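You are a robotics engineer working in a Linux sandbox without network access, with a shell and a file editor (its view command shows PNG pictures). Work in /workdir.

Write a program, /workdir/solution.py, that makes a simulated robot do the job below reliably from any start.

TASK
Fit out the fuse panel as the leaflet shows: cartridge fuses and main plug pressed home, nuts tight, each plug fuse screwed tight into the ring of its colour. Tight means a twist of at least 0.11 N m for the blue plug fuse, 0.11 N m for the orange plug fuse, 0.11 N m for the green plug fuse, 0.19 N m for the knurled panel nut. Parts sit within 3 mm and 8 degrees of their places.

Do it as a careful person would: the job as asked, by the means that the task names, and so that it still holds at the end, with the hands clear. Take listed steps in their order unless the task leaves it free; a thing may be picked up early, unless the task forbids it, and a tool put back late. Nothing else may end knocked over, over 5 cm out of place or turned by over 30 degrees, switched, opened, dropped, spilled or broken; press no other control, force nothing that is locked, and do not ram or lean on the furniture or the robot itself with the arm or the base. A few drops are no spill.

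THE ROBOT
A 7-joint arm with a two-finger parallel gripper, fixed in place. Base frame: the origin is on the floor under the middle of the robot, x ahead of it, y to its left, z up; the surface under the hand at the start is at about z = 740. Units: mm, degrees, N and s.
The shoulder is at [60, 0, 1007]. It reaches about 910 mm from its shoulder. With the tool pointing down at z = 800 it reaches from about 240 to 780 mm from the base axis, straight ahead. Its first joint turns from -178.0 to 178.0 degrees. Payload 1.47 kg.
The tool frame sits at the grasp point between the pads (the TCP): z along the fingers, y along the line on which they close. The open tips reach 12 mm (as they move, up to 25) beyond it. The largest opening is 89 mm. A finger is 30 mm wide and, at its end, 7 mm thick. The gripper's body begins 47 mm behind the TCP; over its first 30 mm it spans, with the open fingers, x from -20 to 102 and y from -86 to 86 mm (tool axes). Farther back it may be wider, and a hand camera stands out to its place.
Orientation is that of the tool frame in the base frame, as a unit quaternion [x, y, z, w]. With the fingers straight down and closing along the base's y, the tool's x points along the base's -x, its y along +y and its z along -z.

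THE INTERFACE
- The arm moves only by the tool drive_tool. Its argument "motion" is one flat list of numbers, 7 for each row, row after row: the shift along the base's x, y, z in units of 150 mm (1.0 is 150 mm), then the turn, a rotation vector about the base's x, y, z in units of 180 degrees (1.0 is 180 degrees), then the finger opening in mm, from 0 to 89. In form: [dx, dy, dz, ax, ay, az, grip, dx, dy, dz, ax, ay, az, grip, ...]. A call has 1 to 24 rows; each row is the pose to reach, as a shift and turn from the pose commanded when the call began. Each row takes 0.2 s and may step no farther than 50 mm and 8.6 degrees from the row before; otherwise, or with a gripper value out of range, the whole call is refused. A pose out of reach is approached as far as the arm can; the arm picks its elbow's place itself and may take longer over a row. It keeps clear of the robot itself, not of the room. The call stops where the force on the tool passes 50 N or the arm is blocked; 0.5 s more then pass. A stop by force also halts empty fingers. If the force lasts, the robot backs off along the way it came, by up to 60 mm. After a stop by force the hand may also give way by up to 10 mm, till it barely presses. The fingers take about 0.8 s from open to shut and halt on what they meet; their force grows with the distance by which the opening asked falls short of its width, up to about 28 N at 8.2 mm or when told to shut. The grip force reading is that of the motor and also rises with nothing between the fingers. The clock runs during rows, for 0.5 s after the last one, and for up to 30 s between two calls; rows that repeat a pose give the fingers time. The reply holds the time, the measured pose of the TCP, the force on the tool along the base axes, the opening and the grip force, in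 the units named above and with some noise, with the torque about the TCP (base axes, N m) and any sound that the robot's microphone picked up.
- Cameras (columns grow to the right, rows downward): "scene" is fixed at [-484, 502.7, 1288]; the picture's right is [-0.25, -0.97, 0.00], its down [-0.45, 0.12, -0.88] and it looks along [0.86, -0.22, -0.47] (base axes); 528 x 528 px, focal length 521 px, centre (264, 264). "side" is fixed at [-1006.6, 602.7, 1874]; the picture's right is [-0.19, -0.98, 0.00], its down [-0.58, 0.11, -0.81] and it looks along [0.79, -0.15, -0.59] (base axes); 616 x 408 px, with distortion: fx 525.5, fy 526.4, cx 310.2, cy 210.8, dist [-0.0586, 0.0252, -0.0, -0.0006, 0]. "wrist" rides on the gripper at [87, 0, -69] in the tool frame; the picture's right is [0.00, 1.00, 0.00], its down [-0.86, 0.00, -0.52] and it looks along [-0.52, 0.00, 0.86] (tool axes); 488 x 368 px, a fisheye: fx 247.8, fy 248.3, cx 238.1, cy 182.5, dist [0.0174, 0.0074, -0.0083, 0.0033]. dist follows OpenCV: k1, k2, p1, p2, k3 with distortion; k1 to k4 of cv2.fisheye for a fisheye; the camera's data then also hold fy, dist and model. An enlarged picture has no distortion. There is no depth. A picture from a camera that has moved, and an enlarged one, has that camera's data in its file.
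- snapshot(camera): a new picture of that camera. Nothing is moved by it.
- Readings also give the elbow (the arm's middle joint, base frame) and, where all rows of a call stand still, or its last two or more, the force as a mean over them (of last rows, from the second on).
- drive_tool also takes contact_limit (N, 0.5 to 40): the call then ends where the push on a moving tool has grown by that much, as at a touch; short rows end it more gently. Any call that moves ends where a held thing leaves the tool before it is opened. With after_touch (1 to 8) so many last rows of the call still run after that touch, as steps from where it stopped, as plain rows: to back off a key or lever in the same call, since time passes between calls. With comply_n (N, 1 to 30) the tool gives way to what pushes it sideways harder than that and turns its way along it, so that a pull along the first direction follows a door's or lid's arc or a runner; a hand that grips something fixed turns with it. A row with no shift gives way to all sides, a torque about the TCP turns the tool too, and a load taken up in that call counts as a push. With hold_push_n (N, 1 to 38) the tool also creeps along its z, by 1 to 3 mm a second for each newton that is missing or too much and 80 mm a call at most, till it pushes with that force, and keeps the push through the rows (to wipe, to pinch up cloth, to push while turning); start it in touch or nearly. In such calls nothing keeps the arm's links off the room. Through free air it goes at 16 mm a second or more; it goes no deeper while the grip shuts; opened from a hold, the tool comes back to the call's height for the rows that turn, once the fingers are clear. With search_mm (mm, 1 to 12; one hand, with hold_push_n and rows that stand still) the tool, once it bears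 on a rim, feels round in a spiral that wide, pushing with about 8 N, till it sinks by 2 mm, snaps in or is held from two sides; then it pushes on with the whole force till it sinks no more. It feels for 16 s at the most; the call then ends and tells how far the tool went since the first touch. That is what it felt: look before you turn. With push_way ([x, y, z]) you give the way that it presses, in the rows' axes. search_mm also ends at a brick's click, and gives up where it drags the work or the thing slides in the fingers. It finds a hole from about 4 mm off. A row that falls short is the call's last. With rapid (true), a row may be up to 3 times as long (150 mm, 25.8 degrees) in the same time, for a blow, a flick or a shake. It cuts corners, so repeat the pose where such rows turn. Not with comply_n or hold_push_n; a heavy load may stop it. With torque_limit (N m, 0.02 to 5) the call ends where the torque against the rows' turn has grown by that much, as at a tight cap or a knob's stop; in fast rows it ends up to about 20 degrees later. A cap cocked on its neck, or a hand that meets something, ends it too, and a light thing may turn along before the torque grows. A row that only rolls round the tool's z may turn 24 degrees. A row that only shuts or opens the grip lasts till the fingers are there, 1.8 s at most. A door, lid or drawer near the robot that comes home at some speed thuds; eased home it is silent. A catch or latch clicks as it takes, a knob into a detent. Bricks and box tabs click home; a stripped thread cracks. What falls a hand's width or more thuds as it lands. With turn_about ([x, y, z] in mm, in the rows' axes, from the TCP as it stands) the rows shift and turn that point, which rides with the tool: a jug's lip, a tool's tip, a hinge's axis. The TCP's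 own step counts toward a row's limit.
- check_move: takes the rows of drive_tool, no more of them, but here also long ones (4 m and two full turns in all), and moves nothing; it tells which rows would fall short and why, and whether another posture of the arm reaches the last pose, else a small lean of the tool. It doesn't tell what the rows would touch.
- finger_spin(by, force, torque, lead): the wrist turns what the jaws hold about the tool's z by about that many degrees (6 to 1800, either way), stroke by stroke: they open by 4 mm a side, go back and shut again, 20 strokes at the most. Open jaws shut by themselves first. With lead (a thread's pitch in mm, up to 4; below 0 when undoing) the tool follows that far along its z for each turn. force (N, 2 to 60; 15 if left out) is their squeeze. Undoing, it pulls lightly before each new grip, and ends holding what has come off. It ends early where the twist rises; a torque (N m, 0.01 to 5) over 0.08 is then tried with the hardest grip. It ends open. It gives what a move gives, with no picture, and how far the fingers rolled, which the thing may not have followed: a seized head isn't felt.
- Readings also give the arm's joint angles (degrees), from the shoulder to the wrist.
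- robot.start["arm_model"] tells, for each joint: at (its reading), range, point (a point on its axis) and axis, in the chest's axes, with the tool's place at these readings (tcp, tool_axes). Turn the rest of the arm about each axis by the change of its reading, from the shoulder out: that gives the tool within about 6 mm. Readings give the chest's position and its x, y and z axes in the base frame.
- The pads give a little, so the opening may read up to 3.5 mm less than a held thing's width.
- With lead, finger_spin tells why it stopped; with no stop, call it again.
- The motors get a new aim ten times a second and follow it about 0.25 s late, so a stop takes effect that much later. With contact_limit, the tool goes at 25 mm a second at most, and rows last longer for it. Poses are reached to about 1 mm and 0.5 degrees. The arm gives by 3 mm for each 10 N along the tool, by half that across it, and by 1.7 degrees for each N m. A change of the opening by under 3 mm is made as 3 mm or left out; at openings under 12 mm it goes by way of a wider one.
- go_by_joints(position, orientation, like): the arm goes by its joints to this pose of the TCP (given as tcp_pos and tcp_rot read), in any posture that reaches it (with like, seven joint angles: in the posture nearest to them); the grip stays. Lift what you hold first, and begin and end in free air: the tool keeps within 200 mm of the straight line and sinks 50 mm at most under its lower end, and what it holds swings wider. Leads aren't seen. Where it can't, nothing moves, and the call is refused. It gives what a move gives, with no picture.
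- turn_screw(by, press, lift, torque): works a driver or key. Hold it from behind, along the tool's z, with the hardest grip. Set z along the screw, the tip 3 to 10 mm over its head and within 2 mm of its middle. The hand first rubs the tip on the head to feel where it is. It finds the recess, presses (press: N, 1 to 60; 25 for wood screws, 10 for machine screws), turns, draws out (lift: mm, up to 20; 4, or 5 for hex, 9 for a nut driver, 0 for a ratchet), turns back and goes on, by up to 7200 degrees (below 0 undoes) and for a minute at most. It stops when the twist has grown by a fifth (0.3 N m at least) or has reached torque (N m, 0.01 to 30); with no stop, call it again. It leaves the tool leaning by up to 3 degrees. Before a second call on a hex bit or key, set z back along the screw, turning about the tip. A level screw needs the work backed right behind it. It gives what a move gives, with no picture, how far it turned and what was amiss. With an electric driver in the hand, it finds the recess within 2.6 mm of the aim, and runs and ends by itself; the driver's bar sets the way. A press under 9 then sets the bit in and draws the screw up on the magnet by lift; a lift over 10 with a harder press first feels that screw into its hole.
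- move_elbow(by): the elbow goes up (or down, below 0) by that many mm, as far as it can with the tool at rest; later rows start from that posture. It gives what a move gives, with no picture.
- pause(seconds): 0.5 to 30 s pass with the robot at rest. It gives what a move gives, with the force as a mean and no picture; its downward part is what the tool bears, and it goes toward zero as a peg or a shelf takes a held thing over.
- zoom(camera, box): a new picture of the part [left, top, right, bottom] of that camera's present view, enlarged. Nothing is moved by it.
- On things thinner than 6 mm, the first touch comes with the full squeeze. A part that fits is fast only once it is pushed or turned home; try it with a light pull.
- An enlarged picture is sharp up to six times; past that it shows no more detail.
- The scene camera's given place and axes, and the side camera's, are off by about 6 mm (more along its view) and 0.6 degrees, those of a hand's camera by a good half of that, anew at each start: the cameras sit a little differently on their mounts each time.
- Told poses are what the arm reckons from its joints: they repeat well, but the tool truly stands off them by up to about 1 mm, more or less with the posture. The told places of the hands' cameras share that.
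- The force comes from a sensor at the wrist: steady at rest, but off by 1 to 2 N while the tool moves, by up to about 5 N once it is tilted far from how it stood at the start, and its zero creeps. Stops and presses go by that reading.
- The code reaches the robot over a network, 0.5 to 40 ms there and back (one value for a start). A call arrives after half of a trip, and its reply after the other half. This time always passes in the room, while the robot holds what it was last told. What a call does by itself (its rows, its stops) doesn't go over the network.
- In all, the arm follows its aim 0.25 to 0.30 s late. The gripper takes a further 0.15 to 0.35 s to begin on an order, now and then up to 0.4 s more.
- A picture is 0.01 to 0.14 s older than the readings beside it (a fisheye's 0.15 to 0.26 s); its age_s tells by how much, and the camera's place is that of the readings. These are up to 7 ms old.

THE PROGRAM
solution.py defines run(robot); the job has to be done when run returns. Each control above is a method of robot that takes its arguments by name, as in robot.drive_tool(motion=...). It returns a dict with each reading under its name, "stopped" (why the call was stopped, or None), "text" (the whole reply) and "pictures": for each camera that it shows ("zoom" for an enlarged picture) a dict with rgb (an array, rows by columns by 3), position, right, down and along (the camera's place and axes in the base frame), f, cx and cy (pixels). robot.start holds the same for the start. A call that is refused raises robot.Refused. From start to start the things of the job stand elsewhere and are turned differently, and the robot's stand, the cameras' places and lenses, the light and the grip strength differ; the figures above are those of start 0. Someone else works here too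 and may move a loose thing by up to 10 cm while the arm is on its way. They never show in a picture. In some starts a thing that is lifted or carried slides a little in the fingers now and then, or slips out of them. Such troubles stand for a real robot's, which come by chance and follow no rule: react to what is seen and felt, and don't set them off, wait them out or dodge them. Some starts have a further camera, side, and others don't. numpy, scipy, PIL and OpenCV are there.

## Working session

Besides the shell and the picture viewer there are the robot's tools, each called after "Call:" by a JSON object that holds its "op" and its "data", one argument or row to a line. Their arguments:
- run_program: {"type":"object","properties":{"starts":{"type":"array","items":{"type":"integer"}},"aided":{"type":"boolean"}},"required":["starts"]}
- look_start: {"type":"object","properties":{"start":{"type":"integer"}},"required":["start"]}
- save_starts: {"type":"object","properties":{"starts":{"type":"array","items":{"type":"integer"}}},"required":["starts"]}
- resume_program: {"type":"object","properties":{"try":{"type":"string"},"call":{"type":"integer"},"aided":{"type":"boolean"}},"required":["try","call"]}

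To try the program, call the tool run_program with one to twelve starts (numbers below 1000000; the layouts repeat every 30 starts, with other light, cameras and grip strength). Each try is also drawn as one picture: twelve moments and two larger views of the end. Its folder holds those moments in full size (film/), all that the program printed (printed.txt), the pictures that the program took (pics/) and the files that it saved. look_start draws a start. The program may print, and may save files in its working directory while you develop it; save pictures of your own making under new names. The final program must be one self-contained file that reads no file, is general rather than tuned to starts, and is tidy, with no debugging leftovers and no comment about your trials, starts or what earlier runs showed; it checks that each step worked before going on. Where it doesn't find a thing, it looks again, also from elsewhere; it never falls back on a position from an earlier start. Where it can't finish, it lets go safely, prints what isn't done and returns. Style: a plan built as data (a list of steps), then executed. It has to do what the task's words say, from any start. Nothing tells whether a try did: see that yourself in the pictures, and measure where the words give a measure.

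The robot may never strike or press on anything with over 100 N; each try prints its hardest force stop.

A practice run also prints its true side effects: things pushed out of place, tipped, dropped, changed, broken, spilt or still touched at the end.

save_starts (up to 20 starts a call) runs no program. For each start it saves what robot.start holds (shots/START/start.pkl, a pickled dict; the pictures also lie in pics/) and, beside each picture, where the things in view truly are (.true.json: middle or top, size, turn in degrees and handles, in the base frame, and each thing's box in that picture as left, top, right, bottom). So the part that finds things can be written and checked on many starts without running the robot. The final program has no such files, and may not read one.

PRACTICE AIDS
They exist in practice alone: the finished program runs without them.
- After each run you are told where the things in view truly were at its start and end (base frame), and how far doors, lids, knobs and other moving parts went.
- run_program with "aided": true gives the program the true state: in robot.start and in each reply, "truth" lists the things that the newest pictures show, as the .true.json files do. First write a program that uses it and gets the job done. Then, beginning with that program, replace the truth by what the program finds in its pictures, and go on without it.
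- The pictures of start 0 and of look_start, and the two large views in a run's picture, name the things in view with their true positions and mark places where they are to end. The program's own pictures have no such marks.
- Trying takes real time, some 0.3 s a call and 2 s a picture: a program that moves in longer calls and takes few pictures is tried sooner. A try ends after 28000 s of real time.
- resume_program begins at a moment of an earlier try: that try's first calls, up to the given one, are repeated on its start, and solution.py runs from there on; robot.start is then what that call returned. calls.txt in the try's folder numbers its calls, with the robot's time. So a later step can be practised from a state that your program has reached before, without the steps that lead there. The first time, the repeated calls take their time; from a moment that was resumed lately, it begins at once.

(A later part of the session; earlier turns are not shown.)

```bash
cd /workdir && cat src/h_fitting.py src/z_dev.py
```

```text
# ---------------------------------------------------------------- fitting parts to the panel

@dataclass(frozen=True)
class Press:
    force: float


@dataclass(frozen=True)
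class Screw:
    pitch: float
    torque: float


@dataclass(frozen=True, eq=False)
class Step:
    title: str
    kind: Optional[Kind]  # None for the plug fuse of the ring's colour
    seat: np.ndarray  # the part's final pose in the panel's frame
    fasten: Union[Press, Screw, None] = None


SEARCH = [(0, 0), (1, 0), (-1, 0), (0, 1), (0, -1), (2, 0), (-2, 0), (1, 1), (-1, -1), (1, -1), (-1, 1)]


class Fitter(Handler):
    """Carries out the steps of a plan."""

    ATTEMPTS = 7
    STROKE_END = 168.0  # the last joint's angle at the end of a stroke
    HOME = 2.5  # how far above its seat a fitted part may be measured

    def insert(self, step):
        """Puts the load into its seat and returns its pose there, or None if this grip will not do."""
        arm, bench, kind, load = self.arm, self.bench, step.kind, self.load
        for _ in range(3):
            seat = bench.panel @ step.seat
            tools, cost = self.seat_costs(kind, [inverse(load.held)], [load.width], seat, bench.terrain())
            if not np.isfinite(cost.min()):
                return None
            self.travel(within_reach(shift(z=kind.entry + 24) @ tools[cheapest(cost)]), rest=2)
            view = self.check_load()
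            pose, panel = arm.pose @ load.held, bench.panel
            if kind is not PANEL_COVER:
                view = self.camera.snapshot()
                view.cover.append(carry(pose, kind.points))
                panel = bench.follow_panel([view])
                if panel is None:
                    raise Trouble('the panel has moved')
            goal = kind.nearest(pose, panel @ step.seat) @ inverse(load.held)
            keep('insert', [view], bench, step.title, pose, arm.pose)  #DEV
            if np.linalg.norm(turn_between(tools[cheapest(cost)], goal)) < 5 and self.feel_in(kind, goal):
                return arm.pose @ load.held
        raise Trouble(f'the {kind.name} did not go in')

    def feel_in(self, kind, goal):
        """Lowers the load at the goal, and a little beside it if it lands on the rim."""
        arm = self.arm
        ahead = unit(goal[:3, 0] * (1, 1, 0))
        for along, across in SEARCH:
            trial = shift(*0.9 * (along * ahead + across * np.cross(UP, ahead))) @ goal
            for gap in (9, 5.5, 2.5):
                if not arm.reach(within_reach(shift(z=kind.entry + gap) @ trial) if gap > 6 else shift(z=kind.entry + gap) @ trial, 8):
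                    raise Trouble(f'the {kind.name} did not get over its seat')
            unloaded, start = arm.force, arm.pose
            arm.reach(shift(z=-4) @ trial, 1.3, contact_limit=3.5)
            if not arm.holding:
                raise Trouble(f'the {kind.name} has slipped out')
            log('  felt', (along, across), 'height', arm.pose[2, 3] - goal[2, 3], 'side', (start[:3, 3] - trial[:3, 3])[:2], (arm.pose[:3, 3] - goal[:3, 3])[:2], arm.force)  #DEV
            reached = arm.bear(kind.push, unloaded) if kind.push else arm.pose
            if reached[2, 3] - goal[2, 3] < kind.inside:
                return True
            arm.reach(shift(z=4) @ arm.pose, 4)
        arm.reach(shift(z=14) @ arm.pose, 7)
        return False

    def bring(self, step, pose=None):
        """Fetches a part, takes a better hold of it if need be, and puts it into its seat."""
        for _ in range(4):
            pose = self.locate(step.kind) if pose is None else pose
            self.pick(step.kind, pose, self.bench.panel @ step.seat)
            pose = self.insert(step)
            if pose is not None:
                return pose
            self.set_down()
        raise Trouble(f'no grip takes the {step.kind.name} to its seat')

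    def upright_tool(self, step, roll):
        """The plain grip, from straight above, on a seated part: the one nearest to this roll."""
        grip = min(step.kind.grips, key=lambda grip: grip.cost)
        tools = self.bench.panel @ step.seat @ np.array(step.kind.twins) @ grip.tool
        _, rolls, lean, _ = posture(tools)
        return tools[np.argmin(np.abs(rolls - roll) + 1000 * ((lean > 3) | (np.abs(rolls) > self.STROKE_END)))], grip.width

    def press(self, step):
        """Presses a part home with the shut fingertips, which also tell how deep it sits."""
        arm = self.arm
        tool, _ = self.upright_tool(step, arm.stance[5])
        crown = carry(self.bench.panel @ step.seat, step.kind.points)[:, 2].max()
        tool[2, 3] = crown + tip_reach(0)
        self.travel(within_reach(shift(z=26) @ tool), rest=0)
        arm.fingers(0)
        arm.reach(shift(z=14) @ tool, 6, contact_limit=4)
        unloaded, snaps = arm.force, arm.snaps
        arm.reach(shift(z=-4) @ tool, 1.5, contact_limit=4)
        for force in (step.fasten.force, step.fasten.force + 10):
            height = arm.bear(force, unloaded)[2, 3] - tool[2, 3]
            log('  pressed', force, 'height', height, 'snaps', arm.snaps - snaps)  #DEV
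            if arm.snaps > snaps:
                break
        self.withdraw()
        if not -3.5 < height < (3.5 if arm.snaps > snaps else 2.2):
            raise Trouble(f'the {step.kind.name} is not pressed home')

    def turn(self, held, degrees, stride, pitch=0.0, **limits):
        """Turns the gripped part clockwise about its own axis; returns how far the hand went."""
        arm, before, joint = self.arm, self.arm.pose, self.arm.joints[6]
        count = max(1, int(np.ceil(abs(degrees) / stride)))
        arm.drive([arm.aim @ held @ shift(z=-pitch * turn / 360) @ spin(z=-turn) @ inverse(held)
                   for turn in np.arange(1, count + 1) * degrees / count], **limits)
        rolled = arm.joints[6] - joint
        return rolled + wrap(-turn_between(before, arm.pose)[2] - rolled)

    def regrip(self, held, centred, width, readings):
        """Takes a new, square hold, with the wrist turned back. Returns the twist read with the fingers open."""
        arm = self.arm
        arm.fingers(width + self.RELEASE)
        if held is not centred:
            part = arm.pose @ held
            arm.reach(frame(part[:3, 3], (swing(part[:3, 2], UP) @ arm.pose @ DOWN)[:3, :3]) @ inverse(centred), 2)
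        self.turn(centred, -30 * ((arm.joints[6] + self.STROKE_END + 2) // 30), 24)
        zero = arm.mean_twist(readings)
        arm.fingers(0)
        if not -3.5 < arm.width - width < 2.5:
            raise Trouble('the part is no longer between the fingers')
        return zero

    def tighten(self, held, torque, zero):
        """Turns on in small steps while the part resists. True once it has borne more than the torque."""
        twists = []
        while len(twists) < 6 or (len(twists) < 34 and max(twists) > 0.08):
            self.turn(held, 3, 3)
            twists.append(self.arm.twist - zero)
            log('    twist', twists[-1], self.arm.joints[6], self.arm.force, self.arm.pose[2, 3])  #DEV
            if sum(twists[-3:]) / 3 > torque + 0.06:
                return True
        # The pads slip over the corners of the head before that: judge by the peaks.
        return np.mean(sorted(twists)[-3:]) > torque + 0.03

    def screw(self, step, pose):
        """Turns a part down its thread, stroke by stroke, until it is tight."""
        arm, kind, thread = self.arm, step.kind, step.fasten
        seat = self.bench.panel @ step.seat
        tool, width = self.upright_tool(step, -self.STROKE_END)
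        held = centred = shift(z=(inverse(tool) @ seat)[2, 3]) @ DOWN
        left = pose[2, 3] - seat[2, 3]
        if self.load and posture(arm.pose)[2] < 7 and apart(self.load.held, centred) < 3:
            held, self.load = self.load.held, None
        else:
            if self.load:
                self.let_go()
            tool = shift(z=left) @ tool
            arm.fingers(width + self.RELEASE)
            self.travel(within_reach(shift(z=35) @ tool), rest=0)
            self.close_on(tool, width)
        for _ in range(20):
            room, free = self.STROKE_END - arm.joints[6], (left - 1.5) / thread.pitch * 360
            degrees, stride = (min(room, free), 18 if held is centred else 8) if free > 20 else (room, 7)
            went = self.turn(held, degrees, stride, thread.pitch, torque_limit=0.1)
            left -= went * thread.pitch / 360
            log('  stroke', went, 'left', left, 'z', arm.pose[2, 3], arm.force, 'twist', arm.twist, arm.width, arm.reply['grasp_force'], arm.reply['stopped'])  #DEV
            snug = bool(arm.reply['stopped']) or arm.twist > 0.14
            if left < -3.5 or not (snug or went > degrees - 20):
                break
            if snug or degrees > room - 30:
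                zero, held = self.regrip(held, centred, width, 6 if snug else 1), centred
            if snug and self.tighten(held, thread.torque, zero):
                self.let_go()
                return
        raise Trouble(f'the {kind.name} does not get tight')

    def inspect(self, step):
        """The pose of the part on or near the step's seat, or None. It is measured against the panel."""
        bench, kind = self.bench, step.kind
        seat = bench.panel @ step.seat
        if kind is PANEL_COVER:
            pose, views = self.examine_cover(seat)
            if pose is None:
                return None
            panel = bench.follow_panel(views, PANEL_CASE[:1] + moved(COVER_PLATE[:1], step.seat, True) + PANEL_TOPS)
        else:
            shown = [(look, points) for look, points in kind.shape
                     if seat[2, 3] < BENCH + RIM or carry(seat, points)[:, 2].max() > BENCH + COVER_TOP + 3]
            first = self.look_at(seat[:3, 3] + 8 * UP, kind.radius + 18)
            views = [first, self.look_at(seat[:3, 3] + 8 * UP, kind.radius + 18, first)]
            wide = self.camera.snapshot()
            wide.cover.append(carry(shift(z=3) @ seat, kind.points))
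            panel = bench.follow_panel([wide])
            pose, quality = measure(kind, shown, [bench.panel @ step.seat], views, 9, (3, 3, 4, 6, 6, 6))
            log('inspect', quality, report(self, kind, pose))  #DEV
            if quality < 0.4:
                return None
        return kind.tidy(pose if panel is None else bench.panel @ inverse(panel) @ pose)

    def sits(self, step, pose, highest):
        if pose is None:
            return False
        aside, above, askew = step.kind.miss(pose, self.bench.panel @ step.seat)
        log('  sits', aside, above, askew)  #DEV
        return aside < 2.5 and -3 < above < highest and askew < (2 if step.kind is PANEL_COVER else 7)

    def ring_colour(self, step):
        """The colour of the ring round a socket."""
        middle = self.bench.panel @ shift(*step.seat[:2, 3], COVER_TOP)
        ring = carry(middle, lathe((23.7, 0)))
        views = []
        for _ in range(2):
            views.append(self.look_at(middle[:3, 3], 45, *views))
            shares = {colour: sample(views[-1].look(colour), views[-1].project(ring)).mean() for colour in COLOURS}
            second, best = sorted(shares, key=shares.get)[-2:]
            log('ring', shares)  #DEV
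            if shares[best] > shares[second] + 0.25:
                return best
        raise Trouble('the colour of the ring is not clear')

    def attempt(self, step, again):
        bench, kind = self.bench, step.kind
        pose = self.inspect(step) if again else None
        if not self.sits(step, pose, kind.inside if step.fasten else self.HOME):
            pose = self.bring(step, pose)
        if isinstance(step.fasten, Screw):
            self.screw(step, pose)
        elif self.load:
            self.let_go()
        if isinstance(step.fasten, Press):
            self.press(step)
        bench.fitted[step.title] = (kind, step.seat)
        try:
            pose = self.inspect(step)
        finally:
            del bench.fitted[step.title]
        if not self.sits(step, pose, self.HOME):
            raise Trouble(f'the {kind.name} does not sit right')
        bench.forget(pose[:3, 3])
        bench.fitted[step.title] = (kind, inverse(bench.panel) @ pose)
        if kind is PANEL_COVER:
            bench.cover = None

    def carry_out(self, step):
        """Does one step; after a mishap it frees the hand, looks round again and tries anew."""
        for number in range(self.ATTEMPTS):
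            try:
                log('=====', step.title, number)  #DEV
                if number:
                    self.free_hand()
                if self.bench is None:
                    self.begin()
                if number or not self.surveys:
                    self.survey()
                if step.kind is None:
                    step = replace(step, kind=PLUG_FUSES[self.ring_colour(step)])
                self.attempt(step, number > 0)
                return True
            except Trouble as trouble:
                print(f'{step.title}: {trouble}')
        return False

    def finish(self):
        """Lets go of anything held and takes the hand well clear of the work."""
        try:
            self.free_hand()
            if self.bench is not None:
                self.travel(self.hub())
        except Trouble as trouble:
            print(f'while clearing the hand: {trouble}')


# ---------------------------------------------------------------- the job

PLAN = [
    *[Step(f'cartridge fuse {number}', CARTRIDGE_FUSE, shift(*at, 23) @ spin(y=90), Press(force=15))
      for number, at in enumerate(CLIPS, 1)],
    Step('cover', PANEL_COVER, shift(z=RIM)),
    *[Step(f'nut {number}', PANEL_NUT, shift(*at, 44.3), Screw(pitch=1.0, torque=0.19))
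      for number, at in enumerate(STUDS, 1)],
    *[Step(f'plug fuse {number}', None, shift(*at, 35), Screw(pitch=3.6, torque=0.11))
      for number, at in enumerate(SOCKETS, 1)],
    Step('main plug', PLUG, shift(*MAIN_SOCKET, 45) @ spin(z=90), Press(force=22)),
]


def run(robot):
    fitter = Fitter(robot)
    remaining = list(PLAN)
    remaining = prepare(fitter, remaining)  #DEV
    while remaining and fitter.carry_out(remaining[0]):
        print(f'done: {remaining.pop(0).title}')
    fitter.finish()
    if remaining:
        print('not done: ' + ', '.join(step.title for step in remaining))


# ---------------------------------------------------------------- development only
import builtins, pickle, time, os
np.set_printoptions(precision=2, suppress=True, linewidth=200)
_dev = dict(log=None, trace=None, arm=None, n=0, t0=time.time(), truth={}, on=False)


def log(*a):
    s = ' '.join(f'{v:.2f}' if isinstance(v, (float, np.floating)) else str(v) for v in a)
    if not _dev['on']:
        if _dev.get('say'): builtins.print(s)
        return
    t = _dev['arm'].reply['t']
    for f in (_dev['log'], _dev['trace']): builtins.print(f'{t:.0f}/{time.time() - _dev["t0"]:.0f}', s, file=f, flush=True)


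def print(*a):
    builtins.print(*a)
    if _dev['on']: log('>>', *a)


def six(pose):
    return np.r_[pose[:3, 3], turn_between(np.eye(4), pose)]


def trace(arm, rows, last, limits):
    if not _dev['on']: return
    r = arm.reply; known = ('t', 'tcp_pos', 'tcp_rot', 'contact_force', 'moment', 'width', 'grasp_force', 'joint angles', 'elbow', 'chest position', 'chest axes', "joints allow a turn about the tool's z of")
    extra = [l for l in r['text'].split('\n') if l.split(':')[0] not in known and not l.startswith('truth')]
    builtins.print('   ', r['t'], len(rows), limits or '', 'p', arm.pose[:3, 3], 'lag', last[:3, 3] - arm.pose[:3, 3], 'F', r['contact_force'], 'Mz', r['moment'][2], 'w', r['width'], 'q', np.round(r['joint angles']).astype(int), extra, file=_dev['trace'], flush=True)
    odd = [l for l in extra if not l.startswith(('mean force', 'stops so far')) and 'as much as was asked' not in l]
    if odd: log('      !', odd)


def draw(tag, views, shape, pose, stacked=False):
    if not _dev['on']: return
    ims = []
    for view in views[:5]:
        z = 2 if view.fisheye else 1
        im = np.ascontiguousarray(cv2.resize(view.picture['rgb'][:, :, ::-1], None, fx=z, fy=z, interpolation=cv2.INTER_CUBIC))
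        m = edge_marks(view, ordered(shape, pose, view, stacked), pose, 0.7)
        for u, w in zip((view.project(carry(pose, m[:, :3])) + .5) * z - .5, m[:, 7]): cv2.circle(im, (int(u[0] * 16), int(u[1] * 16)), 14, (0, 255, 0) if w > .2 else (255, 0, 255), -1, cv2.LINE_AA, 4)
        ims.append(im)
    h = max(i.shape[0] for i in ims); _dev['n'] += 1
    cv2.imwrite(f'd{_dev["n"]:03d}_{_dev["arm"].reply["t"]:.0f}_{tag.split()[-1]}.jpg', np.hstack([np.pad(i, ((0, h - i.shape[0]), (0, 0), (0, 0))) for i in ims]), [1, 85])


def keep(tag, views, bench, *more):
    if not _dev['on']: return
    _dev['n'] += 1
    pickle.dump(dict(views=[(v.picture, v.cover) for v in views], fix=views[0].eye.fix, wood=views[0].eye.wood, panel=bench.panel, fitted={k: (v[0].name, v[1]) for k, v in bench.fitted.items()}, more=more), open(f'k{_dev["n"]:03d}_{tag}.pkl', 'wb'))


def keep_measure(kind, shape, guesses, views, limit, spread, axes):
    if not _dev['on']: return
    vs = [({**v.picture, 'rgb': cv2.imencode('.png', v.picture['rgb'])[1]}, v.cover) for v in views]
    pickle.dump(dict(kind=kind.name, shape=shape, guesses=guesses, views=vs, limit=limit, spread=spread, axes=axes, fix=views[0].eye.fix, wood=views[0].eye.wood, truth=_dev['truth']), open(f'm{_dev["n"] + 1:03d}.pkl', 'wb'))


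def report(handler, kind, pose):
    s = f'at {carry(inverse(handler.bench.panel), pose[:3, 3]).round(1)} tilt {angle(pose[:3, 2], UP):.1f}'
    name = {'nut': 'knurled panel nut', 'cover': 'panel cover'}.get(kind.name, kind.name)
    c = carry(pose, (0, 0, 11.3)) if kind is PANEL_COVER else pose[:3, 3]
    T = [t for t in _dev['truth'] if t['name'] == name]
    if T:
        t = min(T, key=lambda t: np.linalg.norm(c - t['centre'])); s += f' err {(c - t["centre"]).round(1)} t{t.get("tilt")}'
    return s


def prepare(fitter, steps):
    _dev.update(on=True, log=open('log.txt', 'w'), trace=open('trace.txt', 'w'), arm=fitter.arm, t0=time.time())
    call = fitter.arm.call

    def spy(control, **kw):
        r = call(control, **kw)
        if 'truth' in r and r.get('pictures'): _dev['truth'] = r['truth']
        if control in ('zoom', 'snapshot'):
            p = list(r['pictures'].values())[0]; a = fitter.arm
            builtins.print('    pic', control, 'cam-reading', np.array(p['position']) - (a.pose @ fitter.camera.mount)[:3, 3], file=_dev['trace'], flush=True)
        return r
    fitter.arm.call = spy
    return steps
```

```bash
cd /workdir && cat src/g_handling.py
```

```text
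# ---------------------------------------------------------------- finding, taking and carrying parts

@dataclass(eq=False)
class Load:
    """What the hand carries, and its pose in the tool's frame."""
    kind: Kind
    held: np.ndarray
    width: float
    origin: np.ndarray
    prospects: np.ndarray


def measure(kind, shape, guesses, views, limit, spread=(5, 5, 5, 12, 12, 12), axes=None):
    """A part's pose near one of the guesses, and how sure it is."""
    keep_measure(kind, shape, guesses, views, limit, spread, axes)  #DEV
    if kind is PANEL_COVER:
        pose, quality = refine(shape, guesses[0], views, spread, (limit * 0.6, 6, 4, 2, 1.2, 0.8, 0.6), axes=axes)
    else:
        pose, quality = recognise(shape, guesses, views, limit, spread, axes)
    draw(kind.name, views, shape, pose, kind is not PANEL_COVER)  #DEV
    return pose, quality


def rate(tools, widths, gap, terrain, cost):
    """Adds, to the cost of each tool pose (a row for each width), that of the crowding there."""
    cost = cost.copy()
    for width in set(widths):
        chosen = np.isfinite(cost) & (np.array(widths) == width)[:, None]
        cost[chosen] += terrain.crowding(tools[chosen], width, gap)
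    return cost


def cheapest(cost):
    return np.unravel_index(np.argmin(cost), cost.shape)


class Handler:
    """Looks over the bench, and takes, carries and sets down its parts."""

    RELEASE = 7.0  # by how much the fingers open to let go
    STANDOFF = 55.0
    DROP = 6.0  # how high over the bench a part may be let go

    def __init__(self, robot):
        self.arm = Arm(robot)
        self.camera = Camera(self.arm)
        self.bench = self.load = None
        self.surveys, self.bad_grips = 0, []

    # ---- getting about

    def hub(self):
        """The hand's pose high over the front of the work, with free air all round."""
        return from_stance(np.r_[carry(self.bench.panel, (-40, -170, 230)), 0, 0, np.clip(self.arm.stance[5], -90, 90)])

    def room(self, terrain, tools):
        if not self.load:
            return terrain.room(tools, max(self.arm.opening, self.arm.width), terrain.easy)
        return np.minimum(terrain.room(tools, self.load.width, terrain.easy),
                          terrain.above(terrain.easy, tools @ self.load.held, self.load.kind.cloud))

    def raised(self, values, level, inward):
        """The stance with the hand and its load at least this high, and moved toward the hub."""
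        tool = from_stance(values)
        points = carry(self.load.held, self.load.kind.points) if self.load else np.array([[0, 0, 25]])
        lift = max(0, BENCH + level - carry(tool, points)[:, 2].min())
        way = (self.hub()[:3, 3] - values[:3]) * (1, 1, 0)
        tool = shift(*UP * lift + unit(way) * min(inward, np.linalg.norm(way))) @ tool
        return np.r_[within_reach(from_stance(np.r_[tool[:3, 3], values[3:]]))[:3, 3], values[3:]]

    def route(self, goal):
        """The shortest of a few ways to the goal that keeps clear of everything."""
        terrain = self.bench.terrain()
        start, end = self.arm.stance, stance(goal)
        wanted = min(14, self.room(terrain, np.array([self.arm.aim, goal])).min()) - 1.5
        routes = []
        for level, inward in itertools.product((0, 55, 80, 130, 190), (0, 70, 160, 600)):
            routes.append([start, self.raised(start, level, 0), self.raised(start, level, inward),
                           self.raised(end, level, inward), self.raised(end, level, 0), end])
        for stops in sorted(routes, key=lambda stops: len(glide(stops))):
            rows = np.array(glide(stops, 12))
            if self.room(terrain, rows).min() >= wanted and posture(rows)[0].max() < LONGEST_STRETCH:
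                return glide(stops)
        raise Trouble('there is no clear way')

    def travel(self, goal, rest=1):
        self.arm.raise_elbow()
        if self.arm.askew > 65 and self.arm.drive(self.route(self.hub())):
            self.arm.unwind()
        if not self.arm.drive(self.route(goal) + [goal] * rest):
            raise Trouble(f'the arm did not get there ({self.arm.reply["stopped"] or "out of reach"})')

    def withdraw(self):
        """Backs the hand away along its fingers, and lifts it."""
        goal = within_reach(shift(z=12) @ self.arm.pose @ shift(z=-32))
        if not self.arm.reach(goal, contact_limit=12):
            raise Trouble('the hand is caught')

    # ---- looking

    def begin(self):
        """Finds the work, takes the hand to a safe place over it and learns how its camera sits."""
        arm, camera = self.arm, self.camera
        fixed = [View(picture, Eye(picture)) for name, picture in arm.reply['pictures'].items() if name != 'wrist']
        views = [camera.first] + fixed
        score, cover = find_cover_roughly(views)
        for turn in (70, 70, 70):
            log('cover roughly', score, cover[:3, 3], bearing(cover[:3, 0]))  #DEV
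            if score > 0.15:
                break
            here = arm.stance
            drawn_in = np.r_[here[:3] - 0.15 * (here[:3] - SHOULDER) * (1, 1, 0), here[3:]]
            arm.drive(glide([here, drawn_in, drawn_in - np.sign(here[5]) * turn * np.eye(6)[5]]))
            score, cover = find_cover_roughly([camera.snapshot()] + fixed)
        if cover[:3, 1] @ outward(cover[:3, 3]) < 0:
            cover = cover @ spin(z=180)
        self.bench = bench = Bench(cover @ shift(0, 175, -3))
        here, end = arm.stance, stance(self.overhead(-40, -110))
        aside = np.r_[here[:3] + np.clip((end[:3] - here[:3]) * (1, 1, 0), -70, 70), here[3:]]
        over = np.r_[end[:2], max(here[2], end[2]), 0, 0, end[5]]
        arm.fingers(50)
        if not arm.drive(glide([here, aside, over])):
            raise Trouble('the arm could not leave its start')
        if max(abs(arm.joints[2]), abs(arm.joints[4]) - 20) > 35:
            arm.unwind()
        arm.fingers(89)
        arm.drive(glide([arm.stance, end]) + [from_stance(end)] * 2)
        view = camera.snapshot()
        camera.eye.learn_wood(view.picture['rgb'].reshape(-1, 3))
        bench.search_panel([view], range(0, 360, 6))

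    def overhead(self, x, y):
        """The pose in which the camera looks straight down on this place of the panel's frame."""
        tool = self.bench.panel @ spin(z=90) @ DOWN @ spin(y=31)
        return within_reach(self.camera.aimed_at(carry(self.bench.panel, (x, y, 0)), tool, 380))

    def sweep(self):
        """Pictures of the whole work place from above, taken from other spots each time."""
        aside, back = ((0, -80), (-45, -40), (25, -125))[self.surveys % 3]
        self.surveys += 1
        stations = [self.overhead(x + aside, back) for x in (-340, -200, -60, 80, 220)]
        if apart(self.arm.aim, stations[-1]) < apart(self.arm.aim, stations[0]):
            stations.reverse()
        self.arm.fingers(89)
        views = []
        for station in stations:
            self.travel(station)
            views.append(self.camera.snapshot())
        return views

    def calibrate(self, views):
        bench, camera = self.bench, self.camera
        middle = carry(bench.panel, (-10, 0, 30))
        for turn, lean in ((0, 0), (90, 0), (90, 31), (180, 0)):
            tool = bench.panel @ spin(z=turn) @ DOWN @ spin(y=lean)
            self.travel(within_reach(camera.aimed_at(middle, tool, 240 + lean)), rest=2)
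            views = views + [camera.close_up(middle, 130)]
        for _ in range(2):
            bench.panel, fit = calibrate(camera.eye, bench.panel_shape(), bench.panel, views)
        log('calibrated', fit, six(camera.eye.fix), bench.panel[:3, 3], bearing(bench.panel[:3, 0]))  #DEV
        if fit < 0.45:
            raise Trouble('the panel is not seen clearly')
        camera.calibrated = True

    def survey(self):
        """Learns anew where everything is."""
        bench = self.bench
        views = self.sweep()
        if not self.camera.calibrated:
            self.camera.eye.learn_wood(np.vstack([view.picture['rgb'].reshape(-1, 3) for view in views]))
            bench.search_panel(views, range(-9, 10, 3))
            bench.map_room(views)
            self.calibrate(views)
            bench.map_room(views)
        for view in views:
            view.cover += bench.screens
        if bench.follow_panel(views) is None:
            bench.search_panel(views, range(-30, 31, 4))
            bench.follow_panel(views)
        bench.map_things(views)
        bench.spot_parts(views)
        bench.map_spots(views)
        keep('survey', views, bench)  #DEV

    def look_at(self, point, radius, unlike=None):
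        """A close picture of the point, from another side than the view `unlike`."""
        arm, terrain, around = self.arm, self.bench.terrain(), self.bench.terrain(but=point)
        across = np.cross(outward(point), UP)
        tools = np.array([
            self.camera.aimed_at(point, spin(*across * lean) @ spin(z=yaw) @ DOWN, distance + 0.5 * radius)
            for lean in (0, 15, 30, 42) for yaw in range(0, 360, 20) for distance in (170, 235)])
        eyes = (tools @ self.camera.mount)[:, :3, 3]
        moves = np.array([stance(tool) for tool in tools]) - arm.stance
        cost = (strain(tools) + np.linalg.norm(moves * (0.05, 0.05, 0.05, 0.2, 0.2, 0.2), axis=1)
                + 60 * ramp(angle(eyes - point, UP), 38, 65) + 0.05 * np.linalg.norm(eyes - point, axis=1))
        if unlike is not None:
            cost += 100 * ramp(angle(eyes - point, unlike.pose[:3, 3] - point), 36, 10)
        for index, eye in enumerate(eyes):
            sight = point + np.outer(range(30, 160, 6), unit(eye - point))
            cost[index] += 60 * (around.above(around.close, np.eye(4), sight)[0] < 4)
        cost[terrain.room(tools, 70, terrain.easy) < 15] = np.inf
        if not np.isfinite(cost.min()):
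            raise Trouble('there is no place to look from')
        arm.fingers(70)
        self.travel(tools[np.argmin(cost)], rest=2)
        return self.camera.close_up(point, radius)

    def examine(self, kind, point):
        """The pose of a part of this kind near the point, from two pictures; None if there is none."""
        views, pose = [], None
        for limit, enough in ((24, 0.3), (10, 0.5)):
            views.append(self.look_at(point, kind.radius + limit + 8, *views))
            known = [] if pose is None else [pose]
            for tried in (kind.usual, kind.usual + kind.others):
                pose, quality = measure(kind, kind.shape, known + [shift(*point) @ turn for turn in tried], views, limit)
                if quality > 0.75:
                    break
            log('examine', kind.name, quality, report(self, kind, pose))  #DEV
            if quality < enough:
                return None
            point = pose[:3, 3]
        return kind.tidy(pose)

    def examine_cover(self, pose):
        first = self.look_at(pose[:3, 3], 150)
        views = [first, self.look_at(pose[:3, 3], 150, first)]
        pose, fit = measure(PANEL_COVER, COVER, [pose], views, 15, (5, 5, 4, 2, 2, 3))
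        log('examine cover', fit, report(self, PANEL_COVER, pose))  #DEV
        return (pose if fit > 0.45 else None), views

    def locate(self, kind):
        """The pose of a loose part of this kind."""
        bench = self.bench
        if kind is PANEL_COVER and bench.cover is not None:
            bench.cover, _ = self.examine_cover(bench.cover)
            if bench.cover is not None:
                return bench.cover
        for sighting in sorted((s for s in bench.sightings if s.kind is kind), key=lambda s: -s.contrast)[:3]:
            point = np.r_[sighting.point[:2], bench.terrain().rest_height(sighting.point) + kind.stature / 2]
            try:
                pose = self.examine(kind, point)
            except Trouble:
                if self.arm.reply['stopped']:
                    raise
                pose = None
            if pose is not None and not bench.is_fitted(pose[:3, 3]):
                sighting.point = pose[:3, 3]
                return pose
            bench.sightings.remove(sighting)
            bench.barren.append(point)
            if sighting.contrast > 0.5:
                break
        raise Trouble(f'the {kind.name} is not where it was seen')

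    # ---- taking hold

    def seat_costs(self, kind, holds, widths, seat, terrain):
        """For each way of holding (the tool in the part's frame) and each twin: the tool at the seat, and its cost."""
        tools = seat @ np.array(kind.twins)[None] @ np.array(holds)[:, None]
        _, roll, lean, _ = posture(tools)
        cost = strain(shift(z=kind.entry + 3) @ tools) + (0.1 * roll if len(kind.twins) > 2 else 0)
        cost[lean > kind.lean] = np.inf
        return tools, rate(shift(z=kind.inside) @ tools, widths, self.RELEASE, terrain, cost)

    def prospects(self, kind, seat, terrain):
        """What it costs to take a part, by each of its grips, to its seat (first row) and to each of its rests."""
        rows = [self.seat_costs(kind, kind.holds, kind.widths, seat, terrain)[1].min(axis=1)]
        for rank, tilt in enumerate(kind.rests):
            tools = shift(z=self.DROP) @ kind.resting(tilt)[None] @ kind.holds[:, None]
            lean = angle(tools[..., :3, 2], -UP)
            cost = np.where(lean < MOST_LEAN - 1, 150 + 150 * rank + 0.5 * lean, np.inf)
            rows.append(rate(tools, kind.widths, self.RELEASE, BARE_FLOOR, cost).min(axis=1))
        return np.array(rows)

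    def choose_grip(self, kind, pose, onward, terrain):
        """The best grip on a part, given what each grip will cost from there on: the tool, its width and gap."""
        widths, tools = kind.widths, pose @ np.array(kind.twins)[None] @ kind.holds[:, None]
        cost = ((onward + [grip.cost for grip in kind.grips])[:, None] + 90 * np.abs(tools[..., 2, 1])
                + (strain(tools) + strain(tools @ shift(z=-self.STANDOFF))) / 2
                + 0.03 * np.abs(posture(tools)[1] - self.arm.stance[5]))
        for tool in self.bad_grips:
            if apart(tool, pose) < 45:
                cost += 50 * ramp(np.sum(tools[..., :3, :3] * tool[:3, :3], axis=(-2, -1)), 2.2, 3)
        gaps = (16, 8)
        cost = np.array([rate(tools, widths, gap, terrain, cost + 32 - 2 * gap) for gap in gaps])
        if not np.isfinite(cost.min()):
            raise Trouble(f'the {kind.name} cannot be gripped where it lies')
        gap, grip, twin = cheapest(cost)
        log('grip', 'cost', cost.min(), 'onward', onward[grip], 'width', widths[grip], 'gap', gaps[gap], 'pitch', angle(kind.holds[grip][:3, 2], -UP), 'posture', np.array(posture(tools[grip, twin])))  #DEV
        return tools[grip, twin], widths[grip], gaps[gap]

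    def close_on(self, tool, width):
        """Moves the open fingers in to this pose, feeling for anything in the way, and shuts them."""
        arm = self.arm
        if arm.reach(tool @ shift(z=-22), 12, contact_limit=5) and arm.reach(tool @ shift(z=-7), 3, contact_limit=4):
            arm.reach(tool, 1.5, contact_limit=4)
        if apart(arm.pose, tool) > 2.5:
            raise Trouble('the fingers met something')
        arm.fingers(0)
        if not -3.5 < arm.width - width < 2.5:
            raise Trouble('the fingers did not close on the part')

    def pick(self, kind, pose, seat):
        arm, terrain = self.arm, self.bench.terrain(but=pose[:3, 3])
        prospects = self.prospects(kind, seat, terrain)
        tool, width, gap = self.choose_grip(kind, pose, prospects.min(axis=0), terrain)
        arm.fingers(width + gap)
        self.travel(tool @ shift(z=-self.STANDOFF), rest=2)
        view = self.camera.close_up(pose[:3, 3], kind.radius + 14)
        again, quality = measure(kind, kind.shape, [pose], [view], 10, (3, 3, 0.25, 1, 1, 3))
        log('hover', quality, again[:3, 3] - pose[:3, 3])  #DEV
        if quality < 0.45 or apart(again, pose) > 5:
            raise Trouble(f'the {kind.name} has moved')
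        again = frame(again[:3, 3], pose[:3, :3]) if kind.round else again
        self.bad_grips.append(tool)
        self.close_on(again @ inverse(pose) @ tool, width)
        held = inverse(arm.pose) @ again
        anchor = carry(inverse(tool) @ pose, (0, 0, 0))
        self.load = Load(kind, shift(y=anchor[1] - held[1, 3]) @ held, width, again, prospects)
        self.bench.forget(pose[:3, 3])
        if kind is PANEL_COVER:
            self.bench.cover = None
            self.bench.sightings = [seen for seen in self.bench.sightings if not within_outline(seen.point, pose)]
        if not arm.reach(within_reach(shift(z=36) @ arm.pose), 12, contact_limit=9) or not arm.holding:
            raise Trouble(f'the {kind.name} did not come up')
        self.bad_grips.pop()

    def check_load(self):
        """Sees how the load sits in the fingers."""
        arm, load = self.arm, self.load
        if not arm.holding:
            raise Trouble(f'the {load.kind.name} has slipped out')
        kind, expected = load.kind, arm.pose @ load.held
        view = self.camera.close_up(expected[:3, 3], kind.radius + 12)
        pivot = arm.pose @ shift(z=18)
        for pitches, spread in (([0], (2, 0.7, 1, 1.5, 4, 2)), (range(-40, 41, 10), (5, 1, 5, 3, 15, 4))):
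            guesses = [pivot @ spin(y=pitch) @ inverse(pivot) @ expected for pitch in sorted(pitches, key=abs)]
            pose, quality = measure(kind, kind.shape, guesses, [view], 12, spread, arm.pose)
            log('in hand', kind.name, quality, six(inverse(pivot) @ (kind.nearest(expected, pose)) @ inverse(expected) @ pivot), 'held', (inverse(arm.pose) @ pose)[:3, 3], report(self, kind, pose))  #DEV
            if quality > 0.6 and apart(pose, expected) < 2:
                break
        if quality < 0.35:
            raise Trouble(f'the {kind.name} is not seen in the hand')
        load.held = inverse(arm.pose) @ kind.nearest(expected, pose)
        return view

    # ---- letting go

    def let_go(self):
        self.load = None
        if self.arm.opening == 0:
            self.arm.fingers(self.arm.width + self.RELEASE)
        self.withdraw()

    def bare_spots(self, terrain):
        """Places on the bench with room for the load, near where it came from and well within reach."""
        origin, panel = self.load.origin, self.bench.panel
        if self.load.kind is PANEL_COVER:
            level = shift(*origin[:2, 3], panel[2, 3]) @ spin(z=bearing(origin[:3, 0]))
            return np.array([level if origin[2, 3] < BENCH + 10 else panel @ shift(y=-175)])
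        spots, wood = map(np.array, zip(*self.bench.spots))
        taken = terrain.above(terrain.easy, spots, lathe((0, 0), (15, 0), (30, 0), (45, 0), sides=12)) < -1
        way, stretch = (np.linalg.norm(spots[:, :3, 3] - at, axis=1) for at in (origin[:3, 3], SHOULDER))
        spots = spots[np.argsort(way + 5 * np.maximum(0, stretch - 630) + 600 * (1 - wood) + 1e4 * taken)[:40:3]]
        return np.array([spot @ spin(z=heading) for spot in spots for heading in range(0, 360, 30)])

    def next_grip_cost(self, rank, places, terrain):
        """How hard it would be to get further with the load, once it lies at these places in this rest."""
        kind = self.load.kind
        useful = np.isfinite(self.load.prospects[:rank + 1]).any(axis=0)
        tools, widths = kind.resting(kind.rests[rank])[None] @ kind.holds[useful, None], kind.widths[useful]
        lean = angle(tools[..., :3, 2], -UP) + 200 * np.abs(tools[..., 2, 1])
        ease = rate(tools, widths, 8, BARE_FLOOR, np.where(lean < MOST_LEAN, lean / 5, np.inf))
        grip, twin = np.unravel_index(np.argsort(ease, axis=None)[:8], ease.shape)
        tools = places[None] @ tools[grip, twin, None]
        cost = strain(tools) + strain(tools @ shift(z=-self.STANDOFF)) + ease[grip, twin, None]
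        return rate(tools, widths[grip], 8, terrain, cost).min(axis=0, initial=150)

    def resting_place(self):
        """The tool's pose that sets the load down where it can best be taken up again."""
        load, terrain = self.load, self.bench.terrain()
        places = self.bare_spots(terrain)
        for rank, tilt in enumerate(load.kind.rests):
            tools = places[:, None] @ load.kind.resting(tilt)[None] @ inverse(load.held)
            cost = (strain(shift(z=25) @ tools) + 0.05 * np.abs(posture(tools)[1] - self.arm.stance[5])
                    + 0.03 * np.linalg.norm(tools[..., :3, 3] - self.arm.pose[:3, 3], axis=-1))
            if np.isfinite(cost).any():
                cost += self.next_grip_cost(rank, places, terrain)[:, None]
                cost = rate(shift(z=self.DROP) @ tools, [load.width] * len(tools), self.RELEASE, terrain, cost)
            if np.isfinite(cost).any():
                log('rest', tilt, cost.min())  #DEV
                return tools[cheapest(cost)]
        raise Trouble(f'there is no place to set the {load.kind.name} down')

    def set_down(self):
        arm, load = self.arm, self.load
        self.travel(shift(z=28) @ self.resting_place(), rest=2)
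        self.check_load()
        tool = self.resting_place()
        self.travel(shift(z=22) @ tool, rest=0)
        arm.reach(shift(z=5) @ tool, 6, contact_limit=4)
        arm.reach(shift(z=-4) @ tool, 1.3, contact_limit=3)
        pose = arm.pose @ load.held
        log('set down', report(self, load.kind, pose))  #DEV
        self.let_go()
        if load.kind is PANEL_COVER:
            self.bench.cover = pose
        else:
            self.bench.sightings.append(Sighting(load.kind, pose[:3, 3], 2.0))

    def free_hand(self):
        """Ends with an empty hand, clear of the work, whatever it was doing."""
        arm = self.arm
        arm.rest()
        if self.load and arm.holding:
            try:
                arm.reach(within_reach(shift(z=25) @ arm.pose), 10, contact_limit=9)
                self.set_down()
                return
            except Trouble as trouble:
                print(f'  while setting it down: {trouble}')
                if arm.holding:
                    arm.reach(shift(z=-150) @ arm.pose, 3, contact_limit=3)
        self.let_go()
```

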